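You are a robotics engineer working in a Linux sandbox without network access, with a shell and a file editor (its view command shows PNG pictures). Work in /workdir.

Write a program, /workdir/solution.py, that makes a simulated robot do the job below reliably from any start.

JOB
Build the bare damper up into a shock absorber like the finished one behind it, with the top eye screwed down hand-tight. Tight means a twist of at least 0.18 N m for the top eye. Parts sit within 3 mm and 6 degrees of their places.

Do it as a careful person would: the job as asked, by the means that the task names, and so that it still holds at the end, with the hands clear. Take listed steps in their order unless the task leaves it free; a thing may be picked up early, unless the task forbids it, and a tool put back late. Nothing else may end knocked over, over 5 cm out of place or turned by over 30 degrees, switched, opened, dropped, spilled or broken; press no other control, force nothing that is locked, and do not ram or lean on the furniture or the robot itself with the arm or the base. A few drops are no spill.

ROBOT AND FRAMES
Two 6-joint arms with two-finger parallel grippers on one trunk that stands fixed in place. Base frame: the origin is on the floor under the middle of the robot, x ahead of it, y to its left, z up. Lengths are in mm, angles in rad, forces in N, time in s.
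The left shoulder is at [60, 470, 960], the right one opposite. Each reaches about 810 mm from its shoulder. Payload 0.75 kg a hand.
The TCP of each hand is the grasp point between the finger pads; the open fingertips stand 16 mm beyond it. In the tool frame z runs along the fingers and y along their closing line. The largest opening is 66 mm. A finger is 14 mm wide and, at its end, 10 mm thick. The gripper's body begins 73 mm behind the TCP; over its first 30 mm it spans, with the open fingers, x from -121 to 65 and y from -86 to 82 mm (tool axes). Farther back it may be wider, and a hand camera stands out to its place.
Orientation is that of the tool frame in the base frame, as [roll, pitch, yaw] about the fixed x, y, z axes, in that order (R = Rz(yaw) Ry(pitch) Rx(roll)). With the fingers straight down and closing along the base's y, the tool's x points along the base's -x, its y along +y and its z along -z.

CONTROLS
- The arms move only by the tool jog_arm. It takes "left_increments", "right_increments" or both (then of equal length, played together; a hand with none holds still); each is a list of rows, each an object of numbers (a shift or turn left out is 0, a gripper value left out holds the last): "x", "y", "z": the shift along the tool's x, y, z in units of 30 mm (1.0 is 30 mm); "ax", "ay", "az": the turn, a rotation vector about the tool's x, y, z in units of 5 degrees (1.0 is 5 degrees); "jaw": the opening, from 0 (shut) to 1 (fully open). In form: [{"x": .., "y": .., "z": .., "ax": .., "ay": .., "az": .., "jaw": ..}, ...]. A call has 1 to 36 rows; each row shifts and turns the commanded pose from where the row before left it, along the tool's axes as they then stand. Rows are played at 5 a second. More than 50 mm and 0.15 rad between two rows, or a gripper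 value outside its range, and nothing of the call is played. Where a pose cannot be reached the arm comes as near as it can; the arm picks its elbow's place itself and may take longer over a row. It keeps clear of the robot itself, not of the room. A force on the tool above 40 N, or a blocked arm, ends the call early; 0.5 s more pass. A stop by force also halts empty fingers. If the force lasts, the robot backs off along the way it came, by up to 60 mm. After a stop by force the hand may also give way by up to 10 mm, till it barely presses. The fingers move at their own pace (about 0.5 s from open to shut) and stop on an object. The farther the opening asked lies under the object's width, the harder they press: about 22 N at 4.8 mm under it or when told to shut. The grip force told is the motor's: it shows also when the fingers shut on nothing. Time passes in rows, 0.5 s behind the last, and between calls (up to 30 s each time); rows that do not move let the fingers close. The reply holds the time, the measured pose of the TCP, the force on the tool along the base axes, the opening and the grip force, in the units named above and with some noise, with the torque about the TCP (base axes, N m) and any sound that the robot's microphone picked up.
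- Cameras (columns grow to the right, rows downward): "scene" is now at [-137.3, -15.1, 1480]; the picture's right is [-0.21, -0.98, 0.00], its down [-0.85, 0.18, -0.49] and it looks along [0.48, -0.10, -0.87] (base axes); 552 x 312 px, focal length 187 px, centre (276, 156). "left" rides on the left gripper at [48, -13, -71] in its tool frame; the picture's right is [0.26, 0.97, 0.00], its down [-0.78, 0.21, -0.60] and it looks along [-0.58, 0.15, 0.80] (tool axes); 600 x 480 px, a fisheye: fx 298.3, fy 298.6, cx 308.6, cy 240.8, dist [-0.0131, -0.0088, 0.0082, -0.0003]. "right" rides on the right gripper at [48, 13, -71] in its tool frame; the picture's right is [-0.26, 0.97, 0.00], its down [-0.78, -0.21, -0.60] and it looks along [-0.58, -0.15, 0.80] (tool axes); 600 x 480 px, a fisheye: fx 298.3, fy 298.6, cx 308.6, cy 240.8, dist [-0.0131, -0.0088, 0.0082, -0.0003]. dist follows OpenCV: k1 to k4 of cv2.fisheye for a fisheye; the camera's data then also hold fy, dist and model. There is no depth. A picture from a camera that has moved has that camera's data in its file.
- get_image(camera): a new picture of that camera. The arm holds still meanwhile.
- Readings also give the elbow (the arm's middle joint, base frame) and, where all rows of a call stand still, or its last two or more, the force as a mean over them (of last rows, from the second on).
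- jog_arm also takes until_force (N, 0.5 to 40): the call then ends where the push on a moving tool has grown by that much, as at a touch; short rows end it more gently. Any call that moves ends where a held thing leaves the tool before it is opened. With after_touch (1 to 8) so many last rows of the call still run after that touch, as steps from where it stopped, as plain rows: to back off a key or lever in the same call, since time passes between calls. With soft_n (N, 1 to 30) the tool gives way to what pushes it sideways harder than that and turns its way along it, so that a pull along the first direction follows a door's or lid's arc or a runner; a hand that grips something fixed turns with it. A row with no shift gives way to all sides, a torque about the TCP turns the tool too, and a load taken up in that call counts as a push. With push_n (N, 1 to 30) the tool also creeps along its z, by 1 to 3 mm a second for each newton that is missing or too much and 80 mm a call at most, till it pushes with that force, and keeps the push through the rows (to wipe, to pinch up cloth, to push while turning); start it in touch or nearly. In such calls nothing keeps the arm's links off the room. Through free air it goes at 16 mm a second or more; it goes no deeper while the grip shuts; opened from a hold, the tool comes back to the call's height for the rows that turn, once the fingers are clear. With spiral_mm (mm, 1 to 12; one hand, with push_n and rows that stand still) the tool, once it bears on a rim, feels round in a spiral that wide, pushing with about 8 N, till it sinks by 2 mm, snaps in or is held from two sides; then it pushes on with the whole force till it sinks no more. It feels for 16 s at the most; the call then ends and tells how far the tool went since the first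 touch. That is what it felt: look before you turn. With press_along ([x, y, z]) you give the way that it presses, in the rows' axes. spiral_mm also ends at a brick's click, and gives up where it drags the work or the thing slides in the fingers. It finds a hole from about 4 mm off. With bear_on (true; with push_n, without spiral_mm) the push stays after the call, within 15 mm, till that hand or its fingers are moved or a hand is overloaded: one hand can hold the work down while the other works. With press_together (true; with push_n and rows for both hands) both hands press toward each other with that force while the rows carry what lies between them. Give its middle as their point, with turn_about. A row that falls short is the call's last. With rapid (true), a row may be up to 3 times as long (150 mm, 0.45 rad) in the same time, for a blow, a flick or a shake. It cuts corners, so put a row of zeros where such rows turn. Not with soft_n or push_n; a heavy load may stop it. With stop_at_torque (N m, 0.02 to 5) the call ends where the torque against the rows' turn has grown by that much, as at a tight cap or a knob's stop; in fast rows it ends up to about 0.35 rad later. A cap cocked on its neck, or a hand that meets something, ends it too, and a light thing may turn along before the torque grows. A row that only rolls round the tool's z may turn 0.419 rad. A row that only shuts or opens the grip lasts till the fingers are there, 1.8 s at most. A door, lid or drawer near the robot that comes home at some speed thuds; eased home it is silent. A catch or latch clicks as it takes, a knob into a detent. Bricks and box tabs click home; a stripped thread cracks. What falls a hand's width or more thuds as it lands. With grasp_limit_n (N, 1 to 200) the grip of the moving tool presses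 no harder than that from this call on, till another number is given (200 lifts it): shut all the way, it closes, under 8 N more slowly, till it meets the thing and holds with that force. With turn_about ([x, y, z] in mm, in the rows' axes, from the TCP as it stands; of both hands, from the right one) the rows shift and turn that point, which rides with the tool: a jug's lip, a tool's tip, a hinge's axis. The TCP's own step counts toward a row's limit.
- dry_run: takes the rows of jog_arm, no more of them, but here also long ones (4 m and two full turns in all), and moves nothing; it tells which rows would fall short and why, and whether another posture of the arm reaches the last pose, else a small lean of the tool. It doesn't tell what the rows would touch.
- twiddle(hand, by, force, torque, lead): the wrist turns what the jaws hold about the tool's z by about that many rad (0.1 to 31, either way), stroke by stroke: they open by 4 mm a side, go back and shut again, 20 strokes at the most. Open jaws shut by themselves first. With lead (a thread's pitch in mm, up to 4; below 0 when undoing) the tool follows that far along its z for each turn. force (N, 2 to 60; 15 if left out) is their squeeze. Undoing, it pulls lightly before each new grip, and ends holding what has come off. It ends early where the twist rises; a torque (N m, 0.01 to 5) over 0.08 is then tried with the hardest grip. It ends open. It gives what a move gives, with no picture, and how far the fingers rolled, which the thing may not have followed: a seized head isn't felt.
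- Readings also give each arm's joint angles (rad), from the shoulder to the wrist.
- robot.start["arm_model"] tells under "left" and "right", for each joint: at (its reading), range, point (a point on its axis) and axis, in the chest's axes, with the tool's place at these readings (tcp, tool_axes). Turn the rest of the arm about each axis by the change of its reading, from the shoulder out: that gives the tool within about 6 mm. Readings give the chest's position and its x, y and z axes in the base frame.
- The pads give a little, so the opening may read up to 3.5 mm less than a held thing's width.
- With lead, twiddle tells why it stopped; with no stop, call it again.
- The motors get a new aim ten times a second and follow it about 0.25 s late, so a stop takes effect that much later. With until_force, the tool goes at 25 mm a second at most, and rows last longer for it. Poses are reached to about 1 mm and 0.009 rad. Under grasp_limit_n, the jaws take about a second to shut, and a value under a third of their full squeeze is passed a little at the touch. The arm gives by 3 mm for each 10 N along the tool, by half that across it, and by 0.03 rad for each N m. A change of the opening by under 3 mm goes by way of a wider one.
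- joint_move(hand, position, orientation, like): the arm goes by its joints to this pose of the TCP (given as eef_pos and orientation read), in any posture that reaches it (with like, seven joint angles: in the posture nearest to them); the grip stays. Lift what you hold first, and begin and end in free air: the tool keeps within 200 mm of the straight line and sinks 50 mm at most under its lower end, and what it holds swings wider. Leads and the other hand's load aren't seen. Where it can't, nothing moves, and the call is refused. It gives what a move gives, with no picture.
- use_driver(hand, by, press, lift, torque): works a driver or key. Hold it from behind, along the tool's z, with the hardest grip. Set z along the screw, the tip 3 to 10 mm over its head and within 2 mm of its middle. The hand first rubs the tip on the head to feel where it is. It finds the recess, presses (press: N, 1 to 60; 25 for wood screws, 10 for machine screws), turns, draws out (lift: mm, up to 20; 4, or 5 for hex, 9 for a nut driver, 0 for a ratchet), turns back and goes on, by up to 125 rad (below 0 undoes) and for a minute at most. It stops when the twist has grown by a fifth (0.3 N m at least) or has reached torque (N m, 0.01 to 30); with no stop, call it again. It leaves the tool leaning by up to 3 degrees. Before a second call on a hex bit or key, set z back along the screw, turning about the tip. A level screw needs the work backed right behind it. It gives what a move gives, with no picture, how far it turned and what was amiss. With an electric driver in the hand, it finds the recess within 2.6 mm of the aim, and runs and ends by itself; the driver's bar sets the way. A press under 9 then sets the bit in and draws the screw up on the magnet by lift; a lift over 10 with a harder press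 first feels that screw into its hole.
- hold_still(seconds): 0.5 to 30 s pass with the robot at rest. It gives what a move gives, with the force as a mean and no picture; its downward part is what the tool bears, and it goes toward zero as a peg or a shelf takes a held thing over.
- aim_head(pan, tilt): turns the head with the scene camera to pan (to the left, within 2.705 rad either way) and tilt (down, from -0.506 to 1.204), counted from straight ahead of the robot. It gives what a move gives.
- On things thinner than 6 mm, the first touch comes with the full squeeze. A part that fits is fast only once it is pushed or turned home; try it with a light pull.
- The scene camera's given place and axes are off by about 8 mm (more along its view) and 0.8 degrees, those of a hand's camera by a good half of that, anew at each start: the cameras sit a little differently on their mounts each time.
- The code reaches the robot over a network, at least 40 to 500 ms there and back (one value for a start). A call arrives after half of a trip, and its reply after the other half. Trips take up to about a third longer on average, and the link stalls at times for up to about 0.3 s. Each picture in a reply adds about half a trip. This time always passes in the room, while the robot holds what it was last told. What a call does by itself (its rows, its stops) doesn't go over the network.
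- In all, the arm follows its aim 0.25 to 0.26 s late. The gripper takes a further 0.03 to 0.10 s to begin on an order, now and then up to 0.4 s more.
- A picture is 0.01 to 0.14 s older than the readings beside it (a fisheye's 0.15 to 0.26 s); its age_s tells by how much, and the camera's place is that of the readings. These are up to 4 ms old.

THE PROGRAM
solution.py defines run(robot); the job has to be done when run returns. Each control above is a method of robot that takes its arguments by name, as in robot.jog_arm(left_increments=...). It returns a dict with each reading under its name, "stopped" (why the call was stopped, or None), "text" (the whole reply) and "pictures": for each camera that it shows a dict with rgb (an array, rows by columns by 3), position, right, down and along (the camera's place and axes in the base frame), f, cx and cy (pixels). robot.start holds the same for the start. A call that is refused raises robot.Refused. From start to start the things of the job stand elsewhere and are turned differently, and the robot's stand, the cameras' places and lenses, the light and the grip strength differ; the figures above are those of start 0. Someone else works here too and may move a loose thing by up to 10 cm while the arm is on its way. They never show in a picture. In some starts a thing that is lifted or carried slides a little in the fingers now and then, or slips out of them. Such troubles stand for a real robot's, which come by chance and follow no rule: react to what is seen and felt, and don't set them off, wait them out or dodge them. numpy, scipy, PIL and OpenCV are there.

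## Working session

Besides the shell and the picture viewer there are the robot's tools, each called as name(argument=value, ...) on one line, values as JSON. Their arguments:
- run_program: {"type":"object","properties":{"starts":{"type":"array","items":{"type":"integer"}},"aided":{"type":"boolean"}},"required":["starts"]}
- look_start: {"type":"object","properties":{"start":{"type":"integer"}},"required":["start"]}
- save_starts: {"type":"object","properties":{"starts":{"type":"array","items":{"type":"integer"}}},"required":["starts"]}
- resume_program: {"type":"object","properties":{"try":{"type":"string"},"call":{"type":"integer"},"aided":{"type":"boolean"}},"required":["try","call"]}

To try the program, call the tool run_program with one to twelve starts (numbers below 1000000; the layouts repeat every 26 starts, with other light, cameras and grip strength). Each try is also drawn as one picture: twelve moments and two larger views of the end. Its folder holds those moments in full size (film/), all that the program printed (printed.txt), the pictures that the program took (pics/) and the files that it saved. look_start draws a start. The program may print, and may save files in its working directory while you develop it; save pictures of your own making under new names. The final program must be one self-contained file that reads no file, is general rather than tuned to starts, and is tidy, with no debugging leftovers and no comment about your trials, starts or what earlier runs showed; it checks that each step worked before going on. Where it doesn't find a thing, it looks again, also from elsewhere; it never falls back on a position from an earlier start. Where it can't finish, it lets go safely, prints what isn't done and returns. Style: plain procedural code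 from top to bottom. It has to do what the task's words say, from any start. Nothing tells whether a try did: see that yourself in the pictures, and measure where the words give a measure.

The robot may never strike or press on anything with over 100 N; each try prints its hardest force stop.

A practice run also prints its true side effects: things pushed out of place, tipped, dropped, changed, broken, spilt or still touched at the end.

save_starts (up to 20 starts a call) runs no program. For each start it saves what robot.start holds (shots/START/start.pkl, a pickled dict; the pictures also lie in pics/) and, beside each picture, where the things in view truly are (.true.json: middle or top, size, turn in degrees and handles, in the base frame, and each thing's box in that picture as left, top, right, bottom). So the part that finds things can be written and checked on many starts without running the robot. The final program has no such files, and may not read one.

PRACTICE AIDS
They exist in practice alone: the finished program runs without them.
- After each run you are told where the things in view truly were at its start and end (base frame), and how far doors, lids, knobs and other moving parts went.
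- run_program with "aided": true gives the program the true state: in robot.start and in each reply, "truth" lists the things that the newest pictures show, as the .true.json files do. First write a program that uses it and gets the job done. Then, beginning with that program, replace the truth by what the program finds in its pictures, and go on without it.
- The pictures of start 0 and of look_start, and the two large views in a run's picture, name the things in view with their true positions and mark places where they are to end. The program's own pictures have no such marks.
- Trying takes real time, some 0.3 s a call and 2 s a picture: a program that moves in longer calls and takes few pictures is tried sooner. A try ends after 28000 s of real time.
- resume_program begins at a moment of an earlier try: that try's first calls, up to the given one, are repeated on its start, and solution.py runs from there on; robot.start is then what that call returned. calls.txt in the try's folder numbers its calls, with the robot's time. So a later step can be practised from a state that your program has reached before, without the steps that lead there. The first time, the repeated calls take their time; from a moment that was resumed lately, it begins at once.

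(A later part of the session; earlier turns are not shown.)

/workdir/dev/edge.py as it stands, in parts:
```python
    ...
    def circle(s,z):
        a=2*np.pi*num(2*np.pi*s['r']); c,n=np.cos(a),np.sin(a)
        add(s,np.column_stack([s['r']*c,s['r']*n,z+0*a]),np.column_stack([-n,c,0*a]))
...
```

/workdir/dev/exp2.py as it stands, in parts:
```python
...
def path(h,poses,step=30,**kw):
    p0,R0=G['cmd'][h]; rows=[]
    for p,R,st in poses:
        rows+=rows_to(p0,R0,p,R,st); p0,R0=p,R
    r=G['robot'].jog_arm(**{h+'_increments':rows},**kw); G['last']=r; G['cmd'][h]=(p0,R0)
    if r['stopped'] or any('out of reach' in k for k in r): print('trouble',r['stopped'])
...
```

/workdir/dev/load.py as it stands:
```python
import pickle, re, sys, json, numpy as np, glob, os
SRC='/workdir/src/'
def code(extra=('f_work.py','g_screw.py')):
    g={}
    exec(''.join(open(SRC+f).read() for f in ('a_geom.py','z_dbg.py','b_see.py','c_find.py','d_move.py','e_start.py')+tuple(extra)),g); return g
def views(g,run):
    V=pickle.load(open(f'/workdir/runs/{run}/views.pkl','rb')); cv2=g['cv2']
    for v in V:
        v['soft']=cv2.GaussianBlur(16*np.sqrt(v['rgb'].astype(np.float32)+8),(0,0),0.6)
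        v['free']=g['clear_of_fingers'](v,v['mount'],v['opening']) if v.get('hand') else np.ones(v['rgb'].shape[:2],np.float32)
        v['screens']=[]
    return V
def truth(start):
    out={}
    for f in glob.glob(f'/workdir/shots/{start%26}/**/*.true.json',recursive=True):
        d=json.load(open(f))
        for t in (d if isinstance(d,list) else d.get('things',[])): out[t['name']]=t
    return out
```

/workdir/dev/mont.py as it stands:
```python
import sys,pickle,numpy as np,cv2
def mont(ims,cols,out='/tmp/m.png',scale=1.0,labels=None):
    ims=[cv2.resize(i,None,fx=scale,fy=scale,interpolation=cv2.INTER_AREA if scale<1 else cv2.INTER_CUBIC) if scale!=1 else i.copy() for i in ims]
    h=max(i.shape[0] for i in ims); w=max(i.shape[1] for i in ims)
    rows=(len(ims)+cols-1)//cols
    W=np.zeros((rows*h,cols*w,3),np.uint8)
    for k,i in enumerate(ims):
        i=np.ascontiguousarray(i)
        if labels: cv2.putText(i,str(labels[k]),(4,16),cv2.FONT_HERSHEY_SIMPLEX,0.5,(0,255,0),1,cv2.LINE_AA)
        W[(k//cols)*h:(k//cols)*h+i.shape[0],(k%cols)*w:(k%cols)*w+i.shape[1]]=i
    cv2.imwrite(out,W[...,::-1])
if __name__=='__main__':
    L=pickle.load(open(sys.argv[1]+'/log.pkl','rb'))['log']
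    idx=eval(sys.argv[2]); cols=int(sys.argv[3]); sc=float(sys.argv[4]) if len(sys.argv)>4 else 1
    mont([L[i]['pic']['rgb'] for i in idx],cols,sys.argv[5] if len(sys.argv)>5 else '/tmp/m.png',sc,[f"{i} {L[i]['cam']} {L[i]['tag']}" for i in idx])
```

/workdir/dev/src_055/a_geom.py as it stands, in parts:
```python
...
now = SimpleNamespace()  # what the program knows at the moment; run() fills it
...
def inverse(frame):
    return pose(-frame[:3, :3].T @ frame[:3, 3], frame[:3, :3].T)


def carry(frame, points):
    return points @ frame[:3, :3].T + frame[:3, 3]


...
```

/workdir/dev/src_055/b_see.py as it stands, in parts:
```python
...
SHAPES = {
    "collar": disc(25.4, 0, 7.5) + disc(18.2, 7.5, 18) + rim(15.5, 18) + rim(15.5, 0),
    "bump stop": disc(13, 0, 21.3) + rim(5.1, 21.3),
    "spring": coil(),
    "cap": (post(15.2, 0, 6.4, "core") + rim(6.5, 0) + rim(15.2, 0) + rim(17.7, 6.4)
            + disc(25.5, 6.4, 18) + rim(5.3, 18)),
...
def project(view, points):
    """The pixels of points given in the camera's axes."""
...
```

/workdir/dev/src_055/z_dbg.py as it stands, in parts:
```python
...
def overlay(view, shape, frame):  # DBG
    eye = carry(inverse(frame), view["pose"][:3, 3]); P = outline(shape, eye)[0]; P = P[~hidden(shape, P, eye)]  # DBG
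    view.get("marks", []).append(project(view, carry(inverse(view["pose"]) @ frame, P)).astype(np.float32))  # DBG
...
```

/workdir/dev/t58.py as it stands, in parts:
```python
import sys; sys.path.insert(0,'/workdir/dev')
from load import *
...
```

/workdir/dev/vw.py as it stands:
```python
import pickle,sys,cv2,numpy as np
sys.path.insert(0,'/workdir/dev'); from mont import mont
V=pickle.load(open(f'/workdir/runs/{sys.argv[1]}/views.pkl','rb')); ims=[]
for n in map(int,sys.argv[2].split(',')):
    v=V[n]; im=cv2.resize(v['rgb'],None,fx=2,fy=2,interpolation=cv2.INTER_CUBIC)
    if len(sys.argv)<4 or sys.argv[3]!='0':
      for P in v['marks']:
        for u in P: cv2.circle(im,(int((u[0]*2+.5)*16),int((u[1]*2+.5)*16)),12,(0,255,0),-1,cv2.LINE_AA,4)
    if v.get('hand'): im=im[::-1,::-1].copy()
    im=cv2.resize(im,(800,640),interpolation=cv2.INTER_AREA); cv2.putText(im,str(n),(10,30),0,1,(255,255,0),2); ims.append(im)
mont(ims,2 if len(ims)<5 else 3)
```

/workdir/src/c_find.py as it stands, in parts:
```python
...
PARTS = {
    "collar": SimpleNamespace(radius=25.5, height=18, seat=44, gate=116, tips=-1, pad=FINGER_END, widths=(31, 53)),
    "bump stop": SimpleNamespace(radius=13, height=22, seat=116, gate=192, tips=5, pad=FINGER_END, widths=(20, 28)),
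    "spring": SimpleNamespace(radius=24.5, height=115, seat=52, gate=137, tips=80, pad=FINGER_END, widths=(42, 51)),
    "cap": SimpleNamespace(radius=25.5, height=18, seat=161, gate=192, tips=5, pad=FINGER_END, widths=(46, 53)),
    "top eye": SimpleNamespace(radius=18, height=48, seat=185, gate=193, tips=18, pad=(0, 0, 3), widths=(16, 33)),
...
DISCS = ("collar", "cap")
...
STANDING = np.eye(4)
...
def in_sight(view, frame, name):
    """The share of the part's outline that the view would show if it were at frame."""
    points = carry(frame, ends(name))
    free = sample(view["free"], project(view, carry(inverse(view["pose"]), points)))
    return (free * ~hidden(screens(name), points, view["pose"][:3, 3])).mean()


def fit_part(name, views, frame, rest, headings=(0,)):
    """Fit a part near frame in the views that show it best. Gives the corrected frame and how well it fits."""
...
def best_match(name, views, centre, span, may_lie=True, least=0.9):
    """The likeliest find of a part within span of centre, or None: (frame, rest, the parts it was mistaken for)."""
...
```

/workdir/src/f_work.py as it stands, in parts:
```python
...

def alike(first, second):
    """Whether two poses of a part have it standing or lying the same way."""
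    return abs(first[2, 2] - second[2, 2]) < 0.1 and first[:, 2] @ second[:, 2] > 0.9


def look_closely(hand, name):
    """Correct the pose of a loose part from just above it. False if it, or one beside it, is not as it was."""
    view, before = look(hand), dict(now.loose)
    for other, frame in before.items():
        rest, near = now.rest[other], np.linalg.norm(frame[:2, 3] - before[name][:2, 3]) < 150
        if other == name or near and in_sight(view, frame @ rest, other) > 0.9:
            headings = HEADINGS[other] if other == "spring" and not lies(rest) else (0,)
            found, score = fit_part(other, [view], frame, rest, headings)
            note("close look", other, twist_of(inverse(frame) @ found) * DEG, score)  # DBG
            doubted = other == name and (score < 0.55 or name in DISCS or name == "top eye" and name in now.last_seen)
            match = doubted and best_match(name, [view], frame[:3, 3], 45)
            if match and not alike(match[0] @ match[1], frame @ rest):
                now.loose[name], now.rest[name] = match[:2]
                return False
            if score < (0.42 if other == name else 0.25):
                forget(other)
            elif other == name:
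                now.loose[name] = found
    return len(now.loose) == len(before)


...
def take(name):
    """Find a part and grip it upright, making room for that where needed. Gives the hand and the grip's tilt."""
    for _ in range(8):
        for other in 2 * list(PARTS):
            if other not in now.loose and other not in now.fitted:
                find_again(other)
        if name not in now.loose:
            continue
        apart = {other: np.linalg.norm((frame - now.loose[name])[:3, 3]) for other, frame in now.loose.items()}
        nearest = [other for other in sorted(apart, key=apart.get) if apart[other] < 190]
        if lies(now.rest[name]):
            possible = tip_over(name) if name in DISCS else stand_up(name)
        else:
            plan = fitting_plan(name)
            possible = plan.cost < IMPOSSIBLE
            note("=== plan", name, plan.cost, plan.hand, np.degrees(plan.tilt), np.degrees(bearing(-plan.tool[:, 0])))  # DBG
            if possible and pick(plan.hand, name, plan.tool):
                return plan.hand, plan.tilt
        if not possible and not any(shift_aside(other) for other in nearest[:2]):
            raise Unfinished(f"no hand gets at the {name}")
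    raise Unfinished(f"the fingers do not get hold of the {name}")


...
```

run_program(starts=[176,2,5,9,12,17,22,24], aided=true)

```text
start 176: the program ran to its end; ended at 1457 s after 452 calls; force stops 0; side effects: none; picture: runs/061_start176/film.png
truly, at the start (base frame, mm): spring collar middle [254.0, -1.0, 739.0], turned 8.0 degrees; yellow bump stop middle [238.0, -95.0, 741.0], turned -58.0 degrees; red shock spring middle [488.0, -141.0, 787.0], turned -161.0 degrees; black spring cap middle [534.0, 53.0, 739.0], turned 114.0 degrees; top eye middle [364.0, 32.0, 754.0], turned -105.0 degrees
truly, at the end (base frame, mm): spring collar middle [254.0, -1.0, 739.0], turned 8.0 degrees; yellow bump stop middle [238.0, -95.0, 741.0], turned -58.0 degrees; red shock spring middle [271.0, 74.0, 787.0], turned -105.0 degrees; black spring cap middle [534.0, 53.0, 739.0], turned 114.0 degrees; top eye middle [394.0, -214.0, 754.0], turned -145.0 degrees; silver gear shaft middle [370.0, -465.0, 777.0], turned 90.0 degrees; brown gear shaft middle [370.0, -529.0, 777.0], turned 90.0 degrees; small red-sealed bearing middle [285.0, -465.0, 742.0], turned 90.0 degrees; large red-sealed bearing middle [285.0, -529.0, 744.0], turned 90.0 degrees; shaft block middle [325.0, -497.0, 742.0], turned -90.0 degrees; medium brown gear middle [495.0, -485.0, 740.0], turned -120.0 degrees; small silver gear middle [495.0, -570.0, 740.0], turned 70.0 degrees
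top eye ok 166 [0]
spring ok 178 [180]
the top eye has left the fingers
top eye ok 151 [0]
the spring has left the fingers
spring ok 340 []
top eye ok 158 []
the spring has left the fingers
the spring has left the fingers
spring ok 375 [180]

start 2: the program ran to its end; ended at 305 s after 99 calls; force stops 0; side effects: none; picture: runs/061_start2/film.png
truly, at the start (base frame, mm): spring collar middle [258.0, 138.0, 739.0], turned 12.0 degrees; yellow bump stop middle [433.0, 4.0, 741.0], turned -76.0 degrees; red shock spring middle [304.0, 241.0, 787.0], turned -1.0 degrees; black spring cap middle [369.0, -73.0, 739.0], turned -111.0 degrees; top eye middle [351.0, 165.0, 754.0], turned -53.0 degrees; silver gear shaft middle [370.0, -315.0, 777.0], turned 90.0 degrees; small red-sealed bearing middle [285.0, -315.0, 742.0], turned 90.0 degrees
truly, at the end (base frame, mm): spring collar middle [258.0, 138.0, 739.0], turned 12.0 degrees; yellow bump stop middle [428.0, 73.0, 741.0], turned -76.0 degrees; red shock spring middle [304.0, 241.0, 787.0], turned -1.0 degrees; black spring cap middle [369.0, -73.0, 739.0], turned -111.0 degrees; top eye middle [478.0, 58.0, 741.0], turned 152.0 degrees; brown gear shaft middle [370.0, -379.0, 777.0], turned 90.0 degrees; silver gear shaft middle [370.0, -315.0, 777.0], turned 90.0 degrees; large red-sealed bearing middle [285.0, -379.0, 744.0], turned 90.0 degrees; shaft block middle [325.0, -347.0, 742.0], turned -90.0 degrees; small red-sealed bearing middle [285.0, -315.0, 742.0], turned 90.0 degrees; small silver gear middle [495.0, -420.0, 740.0], turned 70.0 degrees; medium brown gear middle [495.0, -335.0, 740.0], turned -120.0 degrees; large brown gear middle [495.0, -510.0, 740.0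], turned -52.0 degrees; long gear tray middle [495.0, -555.0, 735.0], turned -90.0 degrees; large silver gear middle [495.0, -595.0, 740.0], turned -137.0 degrees
FAILED top eye the fingers do not get hold of the top eye

start 5: the program ran to its end; ended at 536 s after 171 calls; force stops 0; side effects: none; picture: runs/061_start5/film.png
truly, at the start (base frame, mm): spring collar middle [374.0, 224.0, 739.0], turned 176.0 degrees; yellow bump stop middle [454.0, 75.0, 741.0], turned 125.0 degrees; red shock spring middle [422.0, -107.0, 787.0], turned -147.0 degrees; black spring cap middle [290.0, -42.0, 739.0], turned -32.0 degrees; top eye middle [490.0, 189.0, 754.0], turned -83.0 degrees; silver gear shaft middle [370.0, -315.0, 777.0], turned 90.0 degrees; small red-sealed bearing middle [285.0, -315.0, 742.0], turned 90.0 degrees
truly, at the end (base frame, mm): spring collar middle [374.0, 224.0, 739.0], turned 176.0 degrees; yellow bump stop middle [454.0, 75.0, 741.0], turned 125.0 degrees; red shock spring middle [422.0, -107.0, 787.0], turned -147.0 degrees; black spring cap middle [290.0, -42.0, 739.0], turned -32.0 degrees; top eye middle [452.0, 275.0, 741.0], turned -168.0 degrees; brown gear shaft middle [370.0, -379.0, 777.0], turned 90.0 degrees; silver gear shaft middle [370.0, -315.0, 777.0], turned 90.0 degrees; large red-sealed bearing middle [285.0, -379.0, 744.0], turned 90.0 degrees; shaft block middle [325.0, -347.0, 742.0], turned -90.0 degrees; small red-sealed bearing middle [285.0, -315.0, 742.0], turned 90.0 degrees; small silver gear middle [495.0, -420.0, 740.0], turned 70.0 degrees; medium brown gear middle [495.0, -335.0, 740.0], turned -120.0 degrees; large brown gear middle [495.0, -510.0, 740.0], turned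 -52.0 degrees; long gear tray middle [495.0, -555.0, 735.0], turned -90.0 degrees; large silver gear middle [495.0, -595.0, 740.0], turned -137.0 degrees
the top eye has left the fingers
the top eye has left the fingers
FAILED top eye the fingers do not get hold of the top eye

start 9: the program ran to its end; ended at 419 s after 128 calls; force stops 0; side effects: none; picture: runs/061_start9/film.png
truly, at the start (base frame, mm): spring collar middle [379.0, -39.0, 739.0], turned 10.0 degrees; yellow bump stop middle [315.0, -272.0, 741.0], turned -69.0 degrees; red shock spring middle [462.0, -178.0, 787.0], turned 8.0 degrees; black spring cap middle [402.0, -275.0, 739.0], turned -138.0 degrees; top eye middle [573.0, -146.0, 754.0], turned -19.0 degrees; silver gear shaft middle [420.0, -515.0, 777.0], turned 90.0 degrees; small red-sealed bearing middle [335.0, -515.0, 742.0], turned 90.0 degrees; brown gear shaft middle [420.0, -579.0, 777.0], turned 90.0 degrees; shaft block middle [375.0, -547.0, 742.0], turned -90.0 degrees; large red-sealed bearing middle [335.0, -579.0, 744.0], turned 90.0 degrees
truly, at the end (base frame, mm): spring collar middle [379.0, -39.0, 739.0], turned 10.0 degrees; yellow bump stop middle [315.0, -272.0, 741.0], turned -69.0 degrees; red shock spring middle [363.0, 21.0, 755.0], turned 129.0 degrees; black spring cap middle [402.0, -275.0, 739.0], turned -138.0 degrees; top eye middle [525.0, -33.0, 754.0], turned -118.0 degrees; silver gear shaft middle [420.0, -515.0, 777.0], turned 90.0 degrees; small red-sealed bearing middle [335.0, -515.0, 742.0], turned 90.0 degrees; brown gear shaft middle [420.0, -579.0, 777.0], turned 90.0 degrees; large red-sealed bearing middle [335.0, -579.0, 744.0], turned 90.0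 degrees; shaft block middle [375.0, -547.0, 742.0], turned -90.0 degrees; medium brown gear middle [545.0, -535.0, 740.0], turned -120.0 degrees
top eye ok 268 [0]
FAILED spring no hand gets at the spring

start 12: the program ran to its end; ended at 929 s after 295 calls; force stops 0; side effects: none; picture: runs/061_start12/film.png
truly, at the start (base frame, mm): spring collar middle [558.0, -139.0, 739.0], turned 63.0 degrees; yellow bump stop middle [431.0, -298.0, 741.0], turned 6.0 degrees; red shock spring middle [560.0, 40.0, 787.0], turned -116.0 degrees; black spring cap middle [355.0, -379.0, 739.0], turned -55.0 degrees; top eye middle [341.0, -166.0, 754.0], turned 6.0 degrees; silver gear shaft middle [470.0, -515.0, 777.0], turned 90.0 degrees; small red-sealed bearing middle [385.0, -515.0, 742.0], turned 90.0 degrees; brown gear shaft middle [470.0, -579.0, 777.0], turned 90.0 degrees; shaft block middle [425.0, -547.0, 742.0], turned -90.0 degrees
truly, at the end (base frame, mm): spring collar middle [558.0, -139.0, 739.0], turned 63.0 degrees; yellow bump stop middle [431.0, -298.0, 741.0], turned 6.0 degrees; red shock spring middle [566.0, 44.0, 787.0], turned -38.0 degrees; black spring cap middle [355.0, -379.0, 739.0], turned -55.0 degrees; top eye middle [479.0, -351.0, 744.0], turned 121.0 degrees; silver gear shaft middle [470.0, -515.0, 777.0], turned 90.0 degrees; small red-sealed bearing middle [385.0, -515.0, 742.0], turned 90.0 degrees; brown gear shaft middle [470.0, -579.0, 777.0], turned 90.0 degrees; large red-sealed bearing middle [385.0, -579.0, 744.0], turned 90.0 degrees; shaft block middle [425.0, -547.0, 742.0], turned -90.0 degrees
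top eye ok 218 [0]
spring ok 153 [0]
top eye ok 131 [0]
spring ok 145 [0]
FAILED top eye the fingers do not get hold of the top eye

start 17: the program ran to its end; ended at 957 s after 284 calls; force stops 0; side effects: none; picture: runs/061_start17/film.png
truly, at the start (base frame, mm): spring collar middle [255.0, -108.0, 739.0], turned 40.0 degrees; yellow bump stop middle [298.0, 35.0, 741.0], turned 72.0 degrees; red shock spring middle [415.0, -10.0, 787.0], turned -86.0 degrees; black spring cap middle [348.0, -210.0, 739.0], turned 152.0 degrees; top eye middle [451.0, -129.0, 754.0], turned 145.0 degrees; silver gear shaft middle [370.0, -465.0, 777.0], turned 90.0 degrees; small red-sealed bearing middle [285.0, -465.0, 742.0], turned 90.0 degrees; brown gear shaft middle [370.0, -529.0, 777.0], turned 90.0 degrees; shaft block middle [325.0, -497.0, 742.0], turned -90.0 degrees; medium brown gear middle [495.0, -485.0, 740.0], turned -120.0 degrees; large red-sealed bearing middle [285.0, -529.0, 744.0], turned 90.0 degrees
truly, at the end (base frame, mm): spring collar middle [255.0, -108.0, 739.0], turned 40.0 degrees; yellow bump stop middle [298.0, 35.0, 741.0], turned 72.0 degrees; red shock spring middle [415.0, 1.0, 787.0], turned -89.0 degrees; black spring cap middle [348.0, -210.0, 739.0], turned 152.0 degrees; top eye middle [384.0, -284.0, 744.0], turned -54.0 degrees; silver gear shaft middle [370.0, -465.0, 777.0], turned 90.0 degrees; brown gear shaft middle [370.0, -529.0, 777.0], turned 90.0 degrees; small red-sealed bearing middle [285.0, -465.0, 742.0], turned 90.0 degrees; shaft block middle [325.0, -497.0, 742.0], turned -90.0 degrees; large red-sealed bearing middle [285.0, -529.0, 744.0], turned 90.0 degrees; medium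 brown gear middle [495.0, -485.0, 740.0], turned -120.0 degrees; small silver gear middle [495.0, -570.0, 740.0], turned 70.0 degrees; large brown gear middle [495.0, -660.0, 740.0], turned -52.0 degrees
top eye ok 157 [0]
spring ok 218 []
top eye ok 141 []
spring ok 135 [0]
FAILED top eye the fingers do not get hold of the top eye

start 22: the program ran to its end; ended at 412 s after 107 calls; force stops 0; side effects: none; picture: runs/061_start22/film.png
truly, at the start (base frame, mm): spring collar middle [279.0, -17.0, 739.0], turned 75.0 degrees; yellow bump stop middle [469.0, -65.0, 741.0], turned 135.0 degrees; red shock spring middle [402.0, -7.0, 787.0], turned -93.0 degrees; black spring cap middle [316.0, -319.0, 739.0], turned -176.0 degrees; top eye middle [498.0, 34.0, 754.0], turned 100.0 degrees; silver gear shaft middle [370.0, -515.0, 777.0], turned 90.0 degrees; small red-sealed bearing middle [285.0, -515.0, 742.0], turned 90.0 degrees; brown gear shaft middle [370.0, -579.0, 777.0], turned 90.0 degrees
truly, at the end (base frame, mm): spring collar middle [279.0, -17.0, 739.0], turned 75.0 degrees; yellow bump stop middle [469.0, -65.0, 741.0], turned 135.0 degrees; red shock spring middle [402.0, -7.0, 787.0], turned -93.0 degrees; black spring cap middle [316.0, -319.0, 739.0], turned -176.0 degrees; top eye middle [295.0, -62.0, 744.0], turned -73.0 degrees; silver gear shaft middle [370.0, -515.0, 777.0], turned 90.0 degrees; brown gear shaft middle [370.0, -579.0, 777.0], turned 90.0 degrees; small red-sealed bearing middle [285.0, -515.0, 742.0], turned 90.0 degrees; shaft block middle [325.0, -547.0, 742.0], turned -90.0 degrees; large red-sealed bearing middle [285.0, -579.0, 744.0], turned 90.0 degrees; medium brown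 gear middle [495.0, -535.0, 740.0], turned -120.0 degrees; small silver gear middle [495.0, -620.0, 740.0], turned 70.0 degrees
FAILED top eye the fingers do not get hold of the top eye

start 24: the program ran to its end; ended at 736 s after 227 calls; force stops 0; side effects: none; picture: runs/061_start24/film.png
truly, at the start (base frame, mm): spring collar middle [481.0, -101.0, 739.0], turned -158.0 degrees; yellow bump stop middle [293.0, -144.0, 741.0], turned 113.0 degrees; red shock spring middle [306.0, -208.0, 787.0], turned -86.0 degrees; black spring cap middle [371.0, -320.0, 739.0], turned 88.0 degrees; top eye middle [358.0, 29.0, 754.0], turned -116.0 degrees; silver gear shaft middle [420.0, -465.0, 777.0], turned 90.0 degrees; small red-sealed bearing middle [335.0, -465.0, 742.0], turned 90.0 degrees
truly, at the end (base frame, mm): spring collar middle [481.0, -101.0, 739.0], turned -158.0 degrees; yellow bump stop middle [293.0, -144.0, 741.0], turned 113.0 degrees; red shock spring middle [502.0, -35.0, 764.0], turned 160.0 degrees; black spring cap middle [371.0, -320.0, 739.0], turned 88.0 degrees; top eye middle [422.0, -228.0, 754.0], turned 25.0 degrees; silver gear shaft middle [420.0, -465.0, 777.0], turned 90.0 degrees; brown gear shaft middle [420.0, -529.0, 777.0], turned 90.0 degrees; small red-sealed bearing middle [335.0, -465.0, 742.0], turned 90.0 degrees; large red-sealed bearing middle [335.0, -529.0, 744.0], turned 90.0 degrees; shaft block middle [375.0, -497.0, 742.0], turned -90.0 degrees; medium brown gear middle [545.0, -485.0, 740.0], turned -120.0 degrees; small silver gear middle [545.0, -570.0, 740.0], turned 70.0 degrees
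top eye ok 151 [0]
spring ok 177 [0]
top eye ok 156 [0]
FAILED spring the spring is not to be seen
```

```bash
cd /workdir; show(){ echo "##### $1"; grep -v -E "route|damper|came down|head:|picture|mount" runs/061_start$1/log.txt | awk -v t=$2 '$1>t' | grep -v -E "close look (collar|cap|spring|bump)" | cut -c1-140 | uniq -f1 | head -$3; }; show 2 100 45; show 22 100 50
```

```text
##### 2
100.2   truth [('eye', [351.0, 165.0, 754.0], -53.0, 0)]
100.2 close look top eye [ 0.51 -0.9   0.49  0.    0.    0.06] 0.61
107.2 gripped top eye 29.90 27.70
125.3 === laid top eye True
130.3   truth [('eye', [472.0, 78.0, 741.0], 23.0, 91)]
130.3   candidate top eye 0.00 [482.04  57.5  729.58] 110.95 1.04 0.71
130.3   candidate top eye 0.17 [481.53  56.52 729.33] 112.83 1.04 0.55
130.3   candidate top eye 1.00 [479.21  64.31 728.69] 110.50 1.02 0.46
130.3 === stand up top eye 2000.30 left 1.20 left 0.93
130.3   truth [('eye', [472.0, 78.0, 741.0], 23.0, 91)]
142.6 close look top eye [1.84 1.45 0.79 0.   0.   1.17] 0.69
142.6   candidate top eye 0.00 [480.03  58.7  730.8 ] 112.10 1.07 0.69
142.6   candidate top eye 0.17 [479.68  59.16 728.13] 105.96 1.07 0.42
142.6   candidate top eye 1.00 [480.22  70.73 729.  ] 113.05 1.00 0.36
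148.0   truth [('eye', [472.0, 78.0, 741.0], 23.0, 91)]
148.0 close look top eye [ 0.81 -0.11  0.19  0.    0.    0.11] 0.60
148.0   candidate top eye 0.00 [479.83  59.48 730.96] 112.37 1.10 0.59
148.0   candidate top eye 0.17 [481.36  60.48 728.19] 114.17 1.10 0.32
148.0   candidate top eye 1.00 [478.3   60.19 728.4 ] -2.25 0.98 0.26
155.0 gripped top eye 30.00 27.90
164.7   truth [('eye', [477.0, 59.0, 782.0], 151.0, 91)]
164.7 in hand top eye [ 1.48  1.39 -0.14  0.22 -1.84  1.49] [ 28.51 -17.46  -3.78] 0.59 30.20
170.4 put down top eye [ 3.43 -4.06  1.55] 0.96
171.6 === stand up top eye 1.89 left 0.32 left 0.93
171.6   truth [('eye', [478.0, 58.0, 741.0], 152.0, 91)]
180.7 close look top eye [ 0.36  6.11  0.84  0.   -0.    0.1 ] 0.78
180.7   candidate top eye 1.00 [487.18  52.9  728.77] 56.19 1.03 0.40
180.7   candidate top eye 0.00 [487.15  54.14 730.88] -119.90 0.94 0.78
180.7   candidate top eye 0.17 [487.44  53.92 729.19] -127.14 0.94 0.47
185.8   truth [('eye', [478.0, 58.0, 741.0], 152.0, 91)]
185.8 close look top eye [ 0.28 -0.02  0.5   0.    0.   -0.1 ] 0.77
185.8   candidate top eye 1.00 [487.54  53.08 729.64] 56.14 1.03 0.40
185.8   candidate top eye 0.00 [486.99  53.9  731.29] -120.00 0.92 0.77
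185.8   candidate top eye 0.17 [487.08  53.66 728.97] -127.76 0.92 0.41
202.9   truth [('eye', [478.0, 58.0, 741.0], 152.0, 91)]
202.9   candidate bump stop 1.00 [433.38  61.78 729.78] -0.87 0.99 0.83
202.9   candidate bump stop 0.00 [433.37  61.24 729.41] -113.62 0.99 0.68
202.9 === stand up top eye 7.90 left 2.79 left 0.93
202.9   truth [('eye', [478.0, 58.0, 741.0], 152.0, 91)]
222.1 close look top eye [-2.32 -0.11  0.3   0.    0.    0.69] 0.74
222.1   candidate top eye 1.00 [495.2   72.28 730.35] 69.46 0.97 0.36
222.1   candidate top eye 0.00 [487.9   55.6  731.15] 86.32 0.91 0.75
222.1   candidate top eye 0.17 [489.4   58.37 730.04] -123.42 0.91 0.39
222.1 === stand up top eye 1011.81 right 6.38 left 0.93
222.1   truth [('eye', [478.0, 58.0, 741.0], 152.0, 91)]
##### 22
107.1   truth [('eye', [498.0, 34.0, 754.0], 100.0, 0)]
107.1 close look top eye [ 3.13 14.22  0.3   0.    0.   11.92] 0.41
107.1   candidate top eye 0.00 [417.5  -77.87 730.  ] -30.00 0.50 0.00
107.1   candidate top eye 0.17 [418.77 -68.8  730.19] 100.91 0.50 0.04
107.1   candidate top eye 0.00 [473.83 -35.   729.84] 140.95 0.48 0.04
107.1   candidate top eye 0.17 [473.51 -34.91 730.03] -99.51 0.48 0.05
107.1   candidate top eye 1.00 [426.86 -21.83 730.46] 103.16 0.44 0.33
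107.1   candidate top eye 1.00 [458.39 -67.74 730.02] -3.32 0.37 0.01
118.2   truth [('eye', [498.0, 34.0, 754.0], 100.0, 0)]
118.2   candidate top eye 1.00 [508.92  38.76 729.12] 97.07 1.00 0.57
118.2   candidate top eye 0.00 [521.74  53.42 730.75] -137.13 0.87 0.47
118.2   candidate top eye 0.17 [518.06  49.93 730.67] 92.82 0.87 0.55
118.2   candidate top eye 0.00 [285.57 -16.26 729.83] -24.41 0.74 0.49
118.2   candidate top eye 0.17 [287.54 -10.77 730.4 ] -79.64 0.74 0.52
118.2   candidate top eye 1.00 [288.65 -33.62 730.51] -5.65 0.71 0.54
118.2   candidate top eye 1.00 [298.22 -28.88 729.8 ] 55.58 0.60 0.53
118.2   candidate top eye 1.00 [341.05  87.97 730.32] 9.97 0.59 0.19
118.2   candidate top eye 1.00 [515.08  89.21 729.99] 117.51 0.56 0.30
118.2 === plan top eye 5.58 left 40.00 -82.93
118.2   truth [('eye', [498.0, 34.0, 754.0], 100.0, 0)]
136.1 close look top eye [ 1.25  7.49 -1.86  0.    0.    2.09] 0.73
136.1   candidate top eye 1.00 [502.33  36.66 730.99] 101.59 1.05 0.71
136.1   candidate top eye 0.00 [502.55  15.07 730.21] 88.39 0.82 0.31
136.1   candidate top eye 0.17 [504.45  25.18 729.65] 98.67 0.82 0.49
141.6   truth [('eye', [498.0, 34.0, 754.0], 100.0, 0)]
141.6 close look top eye [-2.07 -0.3   3.75  0.    0.   -1.13] 0.62
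141.6   candidate top eye 1.00 [501.95  37.04 731.9 ] 97.87 0.95 0.62
141.6   candidate top eye 0.00 [511.58   4.1  733.94] -60.21 0.80 0.22
141.6   candidate top eye 0.17 [508.41  -1.24 731.8 ] 102.90 0.80 0.32
141.6   candidate top eye 1.00 [502.64  37.35 729.53] 101.05 0.64 0.54
141.6   candidate top eye 0.00 [496.12  59.45 729.24] -87.96 0.61 0.11
141.6   candidate top eye 0.17 [500.73  60.28 728.69] 94.64 0.61 0.27
151.8 gripped top eye 20.70 32.90
176.5 === laid top eye True
192.3   truth [('eye', [295.0, -62.0, 744.0], -73.0, 79)]
192.3   candidate top eye 1.00 [296.62 -60.53 728.2 ] 103.68 0.89 0.58
192.3   candidate top eye 0.00 [ 382.85 -134.03  729.84] 155.94 0.85 0.35
192.3   candidate top eye 0.17 [ 384.26 -133.44  729.92] 147.20 0.85 0.42
192.3   candidate top eye 0.00 [300.73 -49.63 729.45] 147.12 0.73 0.48
192.3   candidate top eye 0.17 [299.42 -52.52 729.33] -73.54 0.73 0.71
192.3   candidate top eye 1.00 [276.23 -34.91 730.07] 142.30 0.56 0.55
192.3   candidate top eye 1.00 [298.92  82.38 730.28] 175.86 0.52 0.13
192.3   candidate top eye 1.00 [228.27 -54.16 730.  ] 88.77 0.52 0.19
192.3   candidate top eye 1.00 [ 188.92 -102.8   728.89] 92.77 0.52 0.38
192.3 === stand up top eye 10.70 left 6.82 left 6.52
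192.3   truth [('eye', [295.0, -62.0, 744.0], -73.0, 79)]
213.6 close look top eye [-0.79 -2.74  0.22  0.    0.    2.12] 0.66
213.6   candidate top eye 1.00 [297.21 -54.55 731.45] 105.62 0.87 0.51
213.6   candidate top eye 0.00 [292.26 -41.38 727.99] -74.38 0.65 0.32
213.6   candidate top eye 0.17 [293.25 -44.   729.83] -70.03 0.65 0.51
```

```bash
cd /workdir; cat > dev/sh.sh <<'E'
#!/bin/bash
# sh.sh run from count : compact log
echo "##### $1"; grep -v -E "route|damper|came down|head:|mount|candidate" /workdir/runs/$1/log.txt | awk -v t=$2 '$1>t' | grep -v -E "close look (collar|cap|bump)" | sed 's/ \+/ /g; s/truth \[(/T(/' | awk '{k=$0; sub(/^[^ ]+ /,"",k); if(k ~ /^T\(/){ if(k==last) next; last=k}; if($2=="picture"){p=$3; next}; print substr($0,1,120) (p!=""?" #"p:""); p=""}' | head -$3
E
chmod +x dev/sh.sh; dev/sh.sh 061_start2 215 20; dev/sh.sh 061_start22 190 30; dev/sh.sh 061_start5 90 70
```

```text
##### 061_start2
222.1 T('eye', [478.0, 58.0, 741.0], 152.0, 91)]
222.1 close look top eye [-2.32 -0.11 0.3 0. 0. 0.69] 0.74 #18
222.1 === stand up top eye 1011.81 right 6.38 left 0.93
234.3 close look top eye [-2.85 1.3 1.87 0. 0. -5.73] 0.54 #19
234.3 === stand up top eye 8.37 left 3.01 left 0.93
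246.4 close look top eye [-2.41 -0.1 2.29 0. 0. 0.2 ] 0.75 #20
246.4 === stand up top eye 1018.62 right 2.65 left 0.93
257.8 close look top eye [-2.59 -0.07 1.54 0. 0. 11.21] 0.52 #21
257.8 === stand up top eye 8.40 left 3.07 left 0.93
267.5 close look top eye [-3.05 -1.09 1.5 0. 0. 0.46] 0.75 #22
267.5 === stand up top eye 2000.30 left 6.35 left 0.93
281.2 close look top eye [-2.68 0.5 1.82 0. 0. 2.66] 0.52 #23
281.2 === stand up top eye 8.38 left 3.04 left 0.93
292.2 close look top eye [-2.49 -0.62 1.87 0. 0. 0.35] 0.75 #24
##### 061_start22
192.3 T('eye', [295.0, -62.0, 744.0], -73.0, 79)]
192.3 === stand up top eye 10.70 left 6.82 left 6.52 #14
213.6 close look top eye [-0.79 -2.74 0.22 0. 0. 2.12] 0.66 #15
213.6 === plan top eye 0.67 right 0.00 105.62
236.0 close look top eye [ 1.21 -0.87 -1.83 0. 0. -2.73] 0.56 #16
236.0 === stand up top eye 9.92 left 6.82 left 6.52
262.6 close look top eye [-1.21 -1.25 -0.27 0. 0. 1.85] 0.67 #17
262.6 === plan top eye 0.71 right 0.00 106.89
284.8 close look top eye [ 0.84 -1.52 -2.02 0. 0. -4.86] 0.52 #18
284.8 === stand up top eye 10.06 left 6.82 left 6.52
311.3 close look top eye [-1.16 -1.17 0.37 0. 0. 2.33] 0.65 #19
311.3 === plan top eye 0.75 right 0.00 107.44
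335.6 close look top eye [ 1.67 -1.24 -2.48 0. 0. -4.57] 0.51 #20
342.2 close look top eye [-2.36 -0.14 -1.32 0. 0. 2.31] 0.47 #21
342.2 === stand up top eye 9.67 left 6.82 left 6.52
368.1 close look top eye [-2.1 -1.8 0.29 0. 0. 1.38] 0.67 #22
368.1 === plan top eye 1.36 right 0.00 108.14
392.4 close look top eye [-1.71 -2.06 -2.36 0. 0. -5.78] 0.51 #23
398.8 close look top eye [-1.22 0.73 -1.93 0. 0. 1.34] 0.46 #24
##### 061_start5
 96.3 T('eye', [490.0, 189.0, 754.0], -83.0, 0)]
 96.3 T('eye', [490.0, 189.0, 754.0], -83.0, 0)]
 96.3 close look top eye [0.43 2.02 0.73 0. 0. 1.24] 0.77 #9
100.2 T('eye', [425.0, 263.0, 744.0], -36.0, 79)]
100.2 close look top eye [-0.48 0.66 -0.05 0. 0. -8.95] 0.06 #10
107.3 === plan top eye 0.92 left 0.00 51.68 #11
113.0 close look top eye [ 3.1 -0.96 0.36 0. 0. -0.38] 0.56 #12
113.0 === stand up top eye 6.58 left 0.62 left 2.13
130.5 close look top eye [ 0.7 1.6 0.72 0. 0. -0.27] 0.79 #13
136.2 close look top eye [-0.66 -0.1 1.1 0. 0. -0.39] 0.76 #14
145.0 gripped top eye 20.60 23.00
155.6 T('eye', [437.0, 258.0, 794.0], 62.0, 1)]
155.6 in hand top eye [-0.56 0.45 0.18 0.8 1.8 0.02] [29.35 -0.48 30.71] 0.57 20.60 #15
161.4 put down top eye [ 1.38 -3.68 5.85] 1.05
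162.6 === plan top eye 0.24 left 0.00 60.00
162.6 T('eye', [435.0, 257.0, 754.0], 62.0, 0)]
169.1 close look top eye [ 0.18 3.28 1.52 -0. 0. -0.42] 0.81 #16
173.0 close look top eye [ 0.2 -0.75 -0.23 0. 0. 0.46] 0.76 #17
181.0 gripped top eye 21.00 23.00
202.8 === laid top eye True
212.5 T('eye', [427.0, 161.0, 741.0], -112.0, 91)]
212.5 === stand up top eye 1006.45 left 0.13 left 2.82 #18
223.0 close look top eye [-0.67 0.24 1.31 0. 0. 0.58] 0.75 #19
229.2 close look top eye [ 0.22 -0.5 0.94 0. 0. -0.02] 0.73 #20
236.4 gripped top eye 30.20 23.10
241.4 T('eye', [428.0, 154.0, 782.0], -159.0, 92)]
241.4 in hand top eye [-0.03 -0.43 0.59 1.19 0.24 -0.24] [-30.35 0.05 8.29] 0.63 30.20 #21
247.5 put down top eye [-0.19 -2.24 1.76] 0.09
248.7 === stand up top eye 4.30 left 0.01 left 2.82
248.7 T('eye', [423.0, 153.0, 741.0], -160.0, 91)]
266.4 close look top eye [ 1.9 -0.06 0.91 0. -0. -0.56] 0.73 #22
272.3 close look top eye [ 0.56 -0.23 0.79 0. 0. 0.19] 0.73 #23
281.8 gripped top eye 30.00 23.20
284.7 jog left {} stopped in row 10 (left hand): the held thing left the tool; the commanded pose is now the measured on
296.1 T('eye', [423.0, 156.0, 741.0], -155.0, 91)]
296.1 === stand up top eye 4.70 left 0.03 left 2.81 #24
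313.6 close look top eye [-0.47 -0.06 1.2 0. 0. -0.17] 0.76 #25
320.2 close look top eye [ 0.22 -0.23 0.3 0. 0. -0.78] 0.73 #26
328.7 gripped top eye 30.10 22.70
341.0 T('eye', [437.0, 258.0, 792.0], 158.0, 5)]
341.0 in hand top eye [-1.89 -0.13 -0.82 -2.42 2.66 -0.94] [30.01 -2.03 26.4 ] 0.57 30.10 #27
346.0 put down top eye [-0.32 -0.24 0.21] 2.50
348.1 === plan top eye 0.93 left 0.00 -114.00
348.1 T('eye', [437.0, 258.0, 754.0], 158.0, 0)]
360.6 close look top eye [-1.26 -1.27 -0.58 -0. -0. -0.4 ] 0.67 #28
367.4 close look top eye [-0.2 0.47 0.07 0. 0. 0.33] 0.62 #29
376.5 gripped top eye 30.00 23.20
379.0 jog left {} stopped in row 9 (left hand): the held thing left the tool; the commanded pose is now the measured one
385.8 T('eye', [452.0, 275.0, 741.0], -168.0, 91)]
385.8 === stand up top eye 5.09 left 0.32 left 1.62 #30
405.0 close look top eye [-0.65 2.45 2.65 0. 0. -1.34] 0.71 #31
405.0 === stand up top eye 3.65 left 0.89 left 1.61
424.6 close look top eye [0.68 1.81 1.46 0. 0. 3.05] 0.62 #32
424.6 === stand up top eye 5.08 left 0.32 left 1.66
443.4 close look top eye [-2.02 0.78 2.21 0. 0. -0.6 ] 0.72 #33
443.4 === stand up top eye 2.78 left 0.26 left 1.59
459.8 close look top eye [-2.87 0.89 1.91 0. 0. 16.79] 0.56 #34
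459.8 === stand up top eye 5.06 left 0.32 left 1.59
476.5 close look top eye [-2.57 2.35 2.94 0. 0. -1.44] 0.71 #35
476.5 === stand up top eye 2.72 left 0.29 left 1.55
493.4 close look top eye [-2.47 2.47 1.7 0. 0. 12.4 ] 0.57 #36
493.4 === stand up top eye 5.05 left 0.32 left 1.57
510.7 close look top eye [-2.72 2.58 2.82 0. 0. -1.13] 0.71 #37
510.7 === stand up top eye 2.73 left 0.29 left 1.52
527.5 close look top eye [-3.07 1.86 1.7 0. 0. 13.05] 0.58 #38
```

```bash
cd /workdir; dev/sh.sh 061_start12 740 36; dev/sh.sh 061_start17 740 36; dev/sh.sh 061_start9 380 10;  dev/sh.sh 061_start24 560 14
```

```text
##### 061_start12
753.6 === laid top eye True
760.2 T('eye', [479.0, -351.0, 744.0], 121.0, 79)]
760.2 === stand up top eye 1.52 right 0.16 right 1.09 #55
781.6 close look top eye [ 2.16 0.97 -0.67 0. 0. -0.57] 0.57 #56
781.6 === stand up top eye 1.44 right 0.20 right 1.29
802.7 close look top eye [ 1.48 0.86 -1.44 0. 0. -0.44] 0.50 #57
802.7 === stand up top eye 1.51 right 0.18 right 1.22
824.2 close look top eye [-1.42 1. -0.19 0. 0. -1.57] 0.63 #58
824.2 === stand up top eye 1.43 right 0.20 right 1.27
845.5 close look top eye [ 0.62 0.95 -1.11 0. 0. 0.58] 0.50 #59
845.5 === stand up top eye 1.51 right 0.18 right 1.23
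865.5 close look top eye [-1.23 0.44 -0.03 0. 0. -0.65] 0.60 #60
865.5 === stand up top eye 1.42 right 0.20 right 1.29
883.6 close look top eye [ 0.51 0.82 -1.32 0. 0. 0.06] 0.50 #61
883.6 === stand up top eye 1.53 right 0.18 right 1.27
901.5 close look top eye [-0.03 1.02 -0.74 0. 0. -1.84] 0.60 #62
901.5 === stand up top eye 1.46 right 0.20 right 1.29
917.7 close look top eye [ 1.43 0.49 -1.61 0. 0. 0.42] 0.50 #63
##### 061_start17
741.1 T('eye', [398.0, -275.0, 754.0], -141.0, 0)]
741.1 close look top eye [ 2.16 -0.3 0.2 -0. 0. -0.46] 0.77 #51
747.1 close look top eye [-0.71 -0.79 1.35 0. 0. -0.48] 0.67 #52
756.3 gripped top eye 20.80 20.80
773.9 === laid top eye True
783.1 T('eye', [384.0, -284.0, 744.0], -54.0, 79)]
783.1 === stand up top eye 1.09 right 0.25 right 1.01 #53
801.7 close look top eye [ 1.79 2.71 -0.19 0. 0. -2.31] 0.61 #54
801.7 === stand up top eye 1.22 right 0.27 right 0.88
823.1 close look top eye [-0.05 1.42 -1.76 0. 0. 0.86] 0.53 #55
823.1 === stand up top eye 0.99 right 0.26 right 0.88
845.5 close look top eye [-2.33 1. 0.01 0. 0. -2.12] 0.60 #56
845.5 === stand up top eye 1.33 right 0.27 right 0.88
868.2 close look top eye [-0.49 1.15 -1.6 0. 0. 2.22] 0.50 #57
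868.2 === stand up top eye 1.00 right 0.26 right 0.88
889.8 close look top eye [-1.92 1.91 -0.24 0. 0. -2.51] 0.61 #58
889.8 === stand up top eye 1.30 right 0.27 right 0.88
909.8 close look top eye [-0.46 2.05 -1.54 0. 0. 2.79] 0.53 #59
909.8 === stand up top eye 1.01 right 0.26 right 0.88
926.8 close look top eye [-2.03 1.86 0.14 0. 0. -2.65] 0.58 #60
926.8 === stand up top eye 1.28 right 0.27 right 0.88
945.8 close look top eye [-1.02 1.29 -1.7 0. 0. 1.72] 0.51 #61
##### 061_start9
390.4 === laid spring True
408.3 T('spring', [363.0, 21.0, 755.0], 129.0, 90)]
408.3 === stand up spring 1010.63 left 1009.06 left 1.86 #29
##### 061_start24
561.5 T('spring', [304.0, -205.0, 787.0], 147.0, 0)]
561.5 close look spring [ 2.16 -0.6 -1. 0. -0. -6.94] 0.73 #42
565.2 close look spring [-1.14 0.35 0.44 0. 0. 9.86] 0.69 #43
571.8 gripped spring 48.30 27.70
593.6 === laid spring True
603.2 T('spring', [502.0, -35.0, 764.0], 160.0, 80)]
```

```bash
cd /workdir; cat > dev/t59.py <<'E'
import sys; sys.path.insert(0,'/workdir/dev')
from load import *
from mont import mont
g=code(); now=g['now']; globals().update({k:g[k] for k in g if not k.startswith('__')}); g['note']=lambda *a:None
ims=[]; cache={}
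for item in sys.argv[1].split(','):
    run,n=item.split(':'); V=cache.get(run) or views(g,run); cache[run]=V; v=V[int(n)]
    vars(now).update(v['state']); now.rest={k:STANDING for k in PARTS}; fr=now.loose['top eye']
    m=best_match('top eye',[v],fr[:3,3],45); 
    c=project(v,carry(inverse(v['pose']),fr[:3,3]+12*Z)); S=150; x0=int(np.clip(c[0]-S/2,0,600-S)); y0=int(np.clip(c[1]-S/2,0,480-S)); k=300/S
    im=cv2.resize(v['rgb'][y0:y0+S,x0:x0+S],(300,300),interpolation=cv2.INTER_CUBIC)
    if m:
        f,s=fit_part('top eye',[v],m[0],m[1]); v['marks']=[]; overlay(v,SHAPES['top eye'],f@m[1])
        for u in v['marks'][0]: cv2.circle(im,(int(((u[0]-x0+.5)*k-.5)*16),int(((u[1]-y0+.5)*k-.5)*16)),12,(0,255,0),-1,cv2.LINE_AA,4)
        cv2.putText(im,'%s %.2f r%.2f'%(item[4:],s,m[1][2,2]),(5,20),0,.55,(255,255,0),2)
    ims.append(im)
mont(ims,5)
E
python3 dev/t59.py 061_start2:18,061_start2:19,061_start22:15,061_start22:16,061_start5:31,061_start5:32,061_start12:56,061_start12:57,061_start17:54,061_start17:55
```

```text
(no output)
```

View /tmp/m.png

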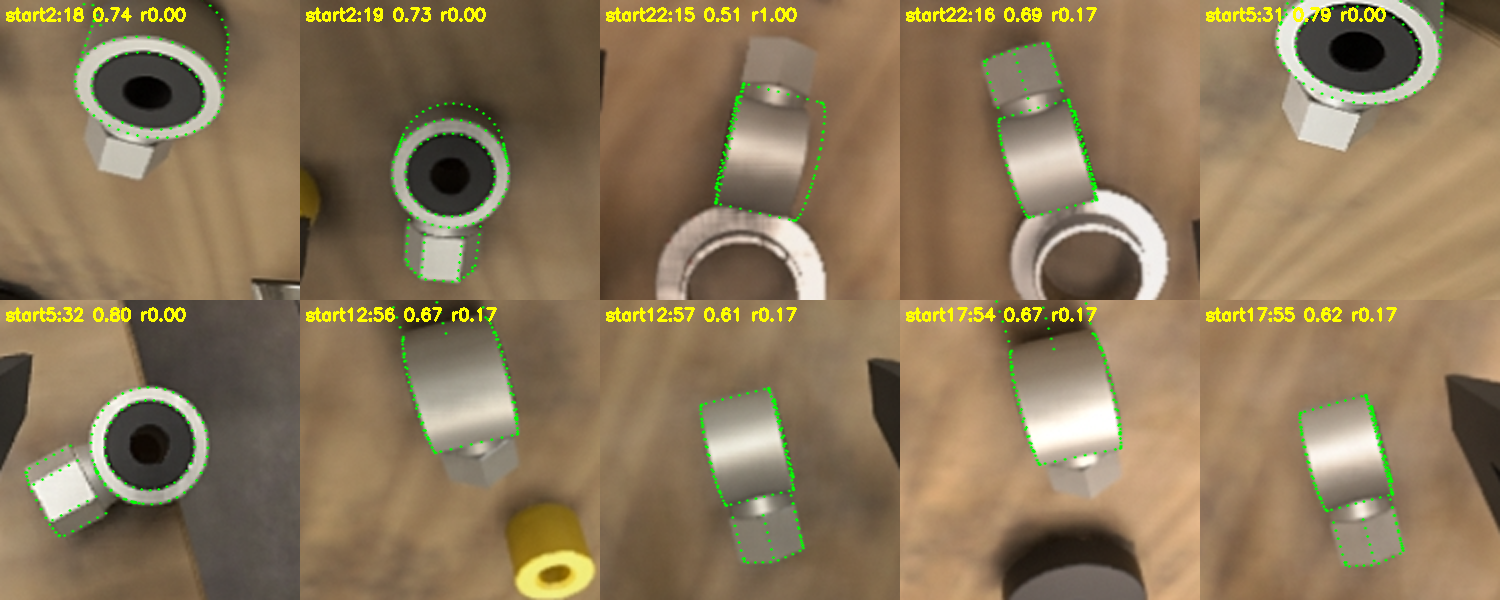

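```bash
cd /workdir; python3 - <<'E'
p='/workdir/src/f_work.py'; s=open(p).read()
a=s.index('def alike('); b=s.index('def look_closely')
s=s[:a]+'''def lies_otherwise(name, view, score):
    """Whether the view shows a part, whose noted pose fits it with this score, another way up. If so that is noted."""
    match = best_match(name, [view], now.loose[name][:3, 3], 45)
    if not match:
        return False
    noted, seen = now.loose[name] @ now.rest[name], match[0] @ match[1]
    if abs(noted[2, 2] - seen[2, 2]) < 0.1 and noted[:, 2] @ seen[:, 2] > 0.9:
        return False
    if name not in DISCS and (in_sight(view, seen, name) < 0.9 or fit_part(name, [view], *match[:2])[1] < score):
        return False
    now.loose[name], now.rest[name] = match[:2]
    return True


'''+s[b:]
a=s.index('            doubted = other == name'); b=s.index('            if score < (0.42 if')
s=s[:a]+'''            doubted = score < 0.55 or name in DISCS or name == "top eye" and name in now.last_seen
            if other == name and doubted and lies_otherwise(name, view, score):
                return False
'''+s[b:]
s=s.replace('''    for _ in range(8):
        for other in 2 * list(PARTS):''','''    for _ in range(10):
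        for other in 2 * list(PARTS):''')
open(p,'w').write(s)
E
tail -12 runs/061_start9/log.txt | cut -c1-150; grep -E "candidate spring|picture" runs/061_start24/log.txt | tail -42 | awk '$2=="picture" || $NF>0.3' | cut -c1-120; python3 dev/vw.py 061_start9 29 0; cp /tmp/m.png /tmp/m1.png; python3 dev/vw.py 061_start24 44,45 0; python3 -c "
import cv2,numpy as np
a=cv2.imread('/tmp/m1.png')[:,:800];b=cv2.imread('/tmp/m.png');cv2.imwrite('/tmp/m.png',cv2.resize(np.hstack([a,b]),None,fx=.7,fy=.7,interpolation=cv2.INTER_AREA))"
```

```text
390.4 === laid spring True
390.4   route right 950 36.35
403.3   route left 875 132.88
408.3   truth [('spring', [363.0, 21.0, 755.0], 129.0, 90)]
408.3 picture 29 left
408.3 damper left 0.75 [ 1.77 -1.92  2.54 -0.28 -0.42 -0.06]
408.3   candidate spring 0.00 [364.75  27.87 729.66] 38.41 1.53 0.59
408.3   candidate spring 0.00 [361.54  25.44 729.71] 39.03 1.53 0.68
408.3   candidate spring 0.00 [364.04  19.71 729.05] 8.04 1.53 0.15
408.3   candidate spring 0.00 [367.94  30.67 729.7 ] 38.29 1.53 0.56
408.3 === stand up spring 1010.63 left 1009.06 left 1.86
408.3   route left 875 122.79
645.8 picture 46 right
671.2 picture 47 left
671.2   candidate spring 0.00 [504.71 -19.72 733.02] 73.17 1.52 0.31
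693.9 picture 48 right
693.9   candidate spring 0.00 [504.74 -19.71 733.04] 73.19 1.62 0.31
715.8 picture 49 left
715.8   candidate spring 0.00 [504.74 -19.71 733.04] 73.19 1.56 0.31
715.8   candidate spring 0.00 [504.74 -19.71 733.04] 73.19 1.56 0.31
```

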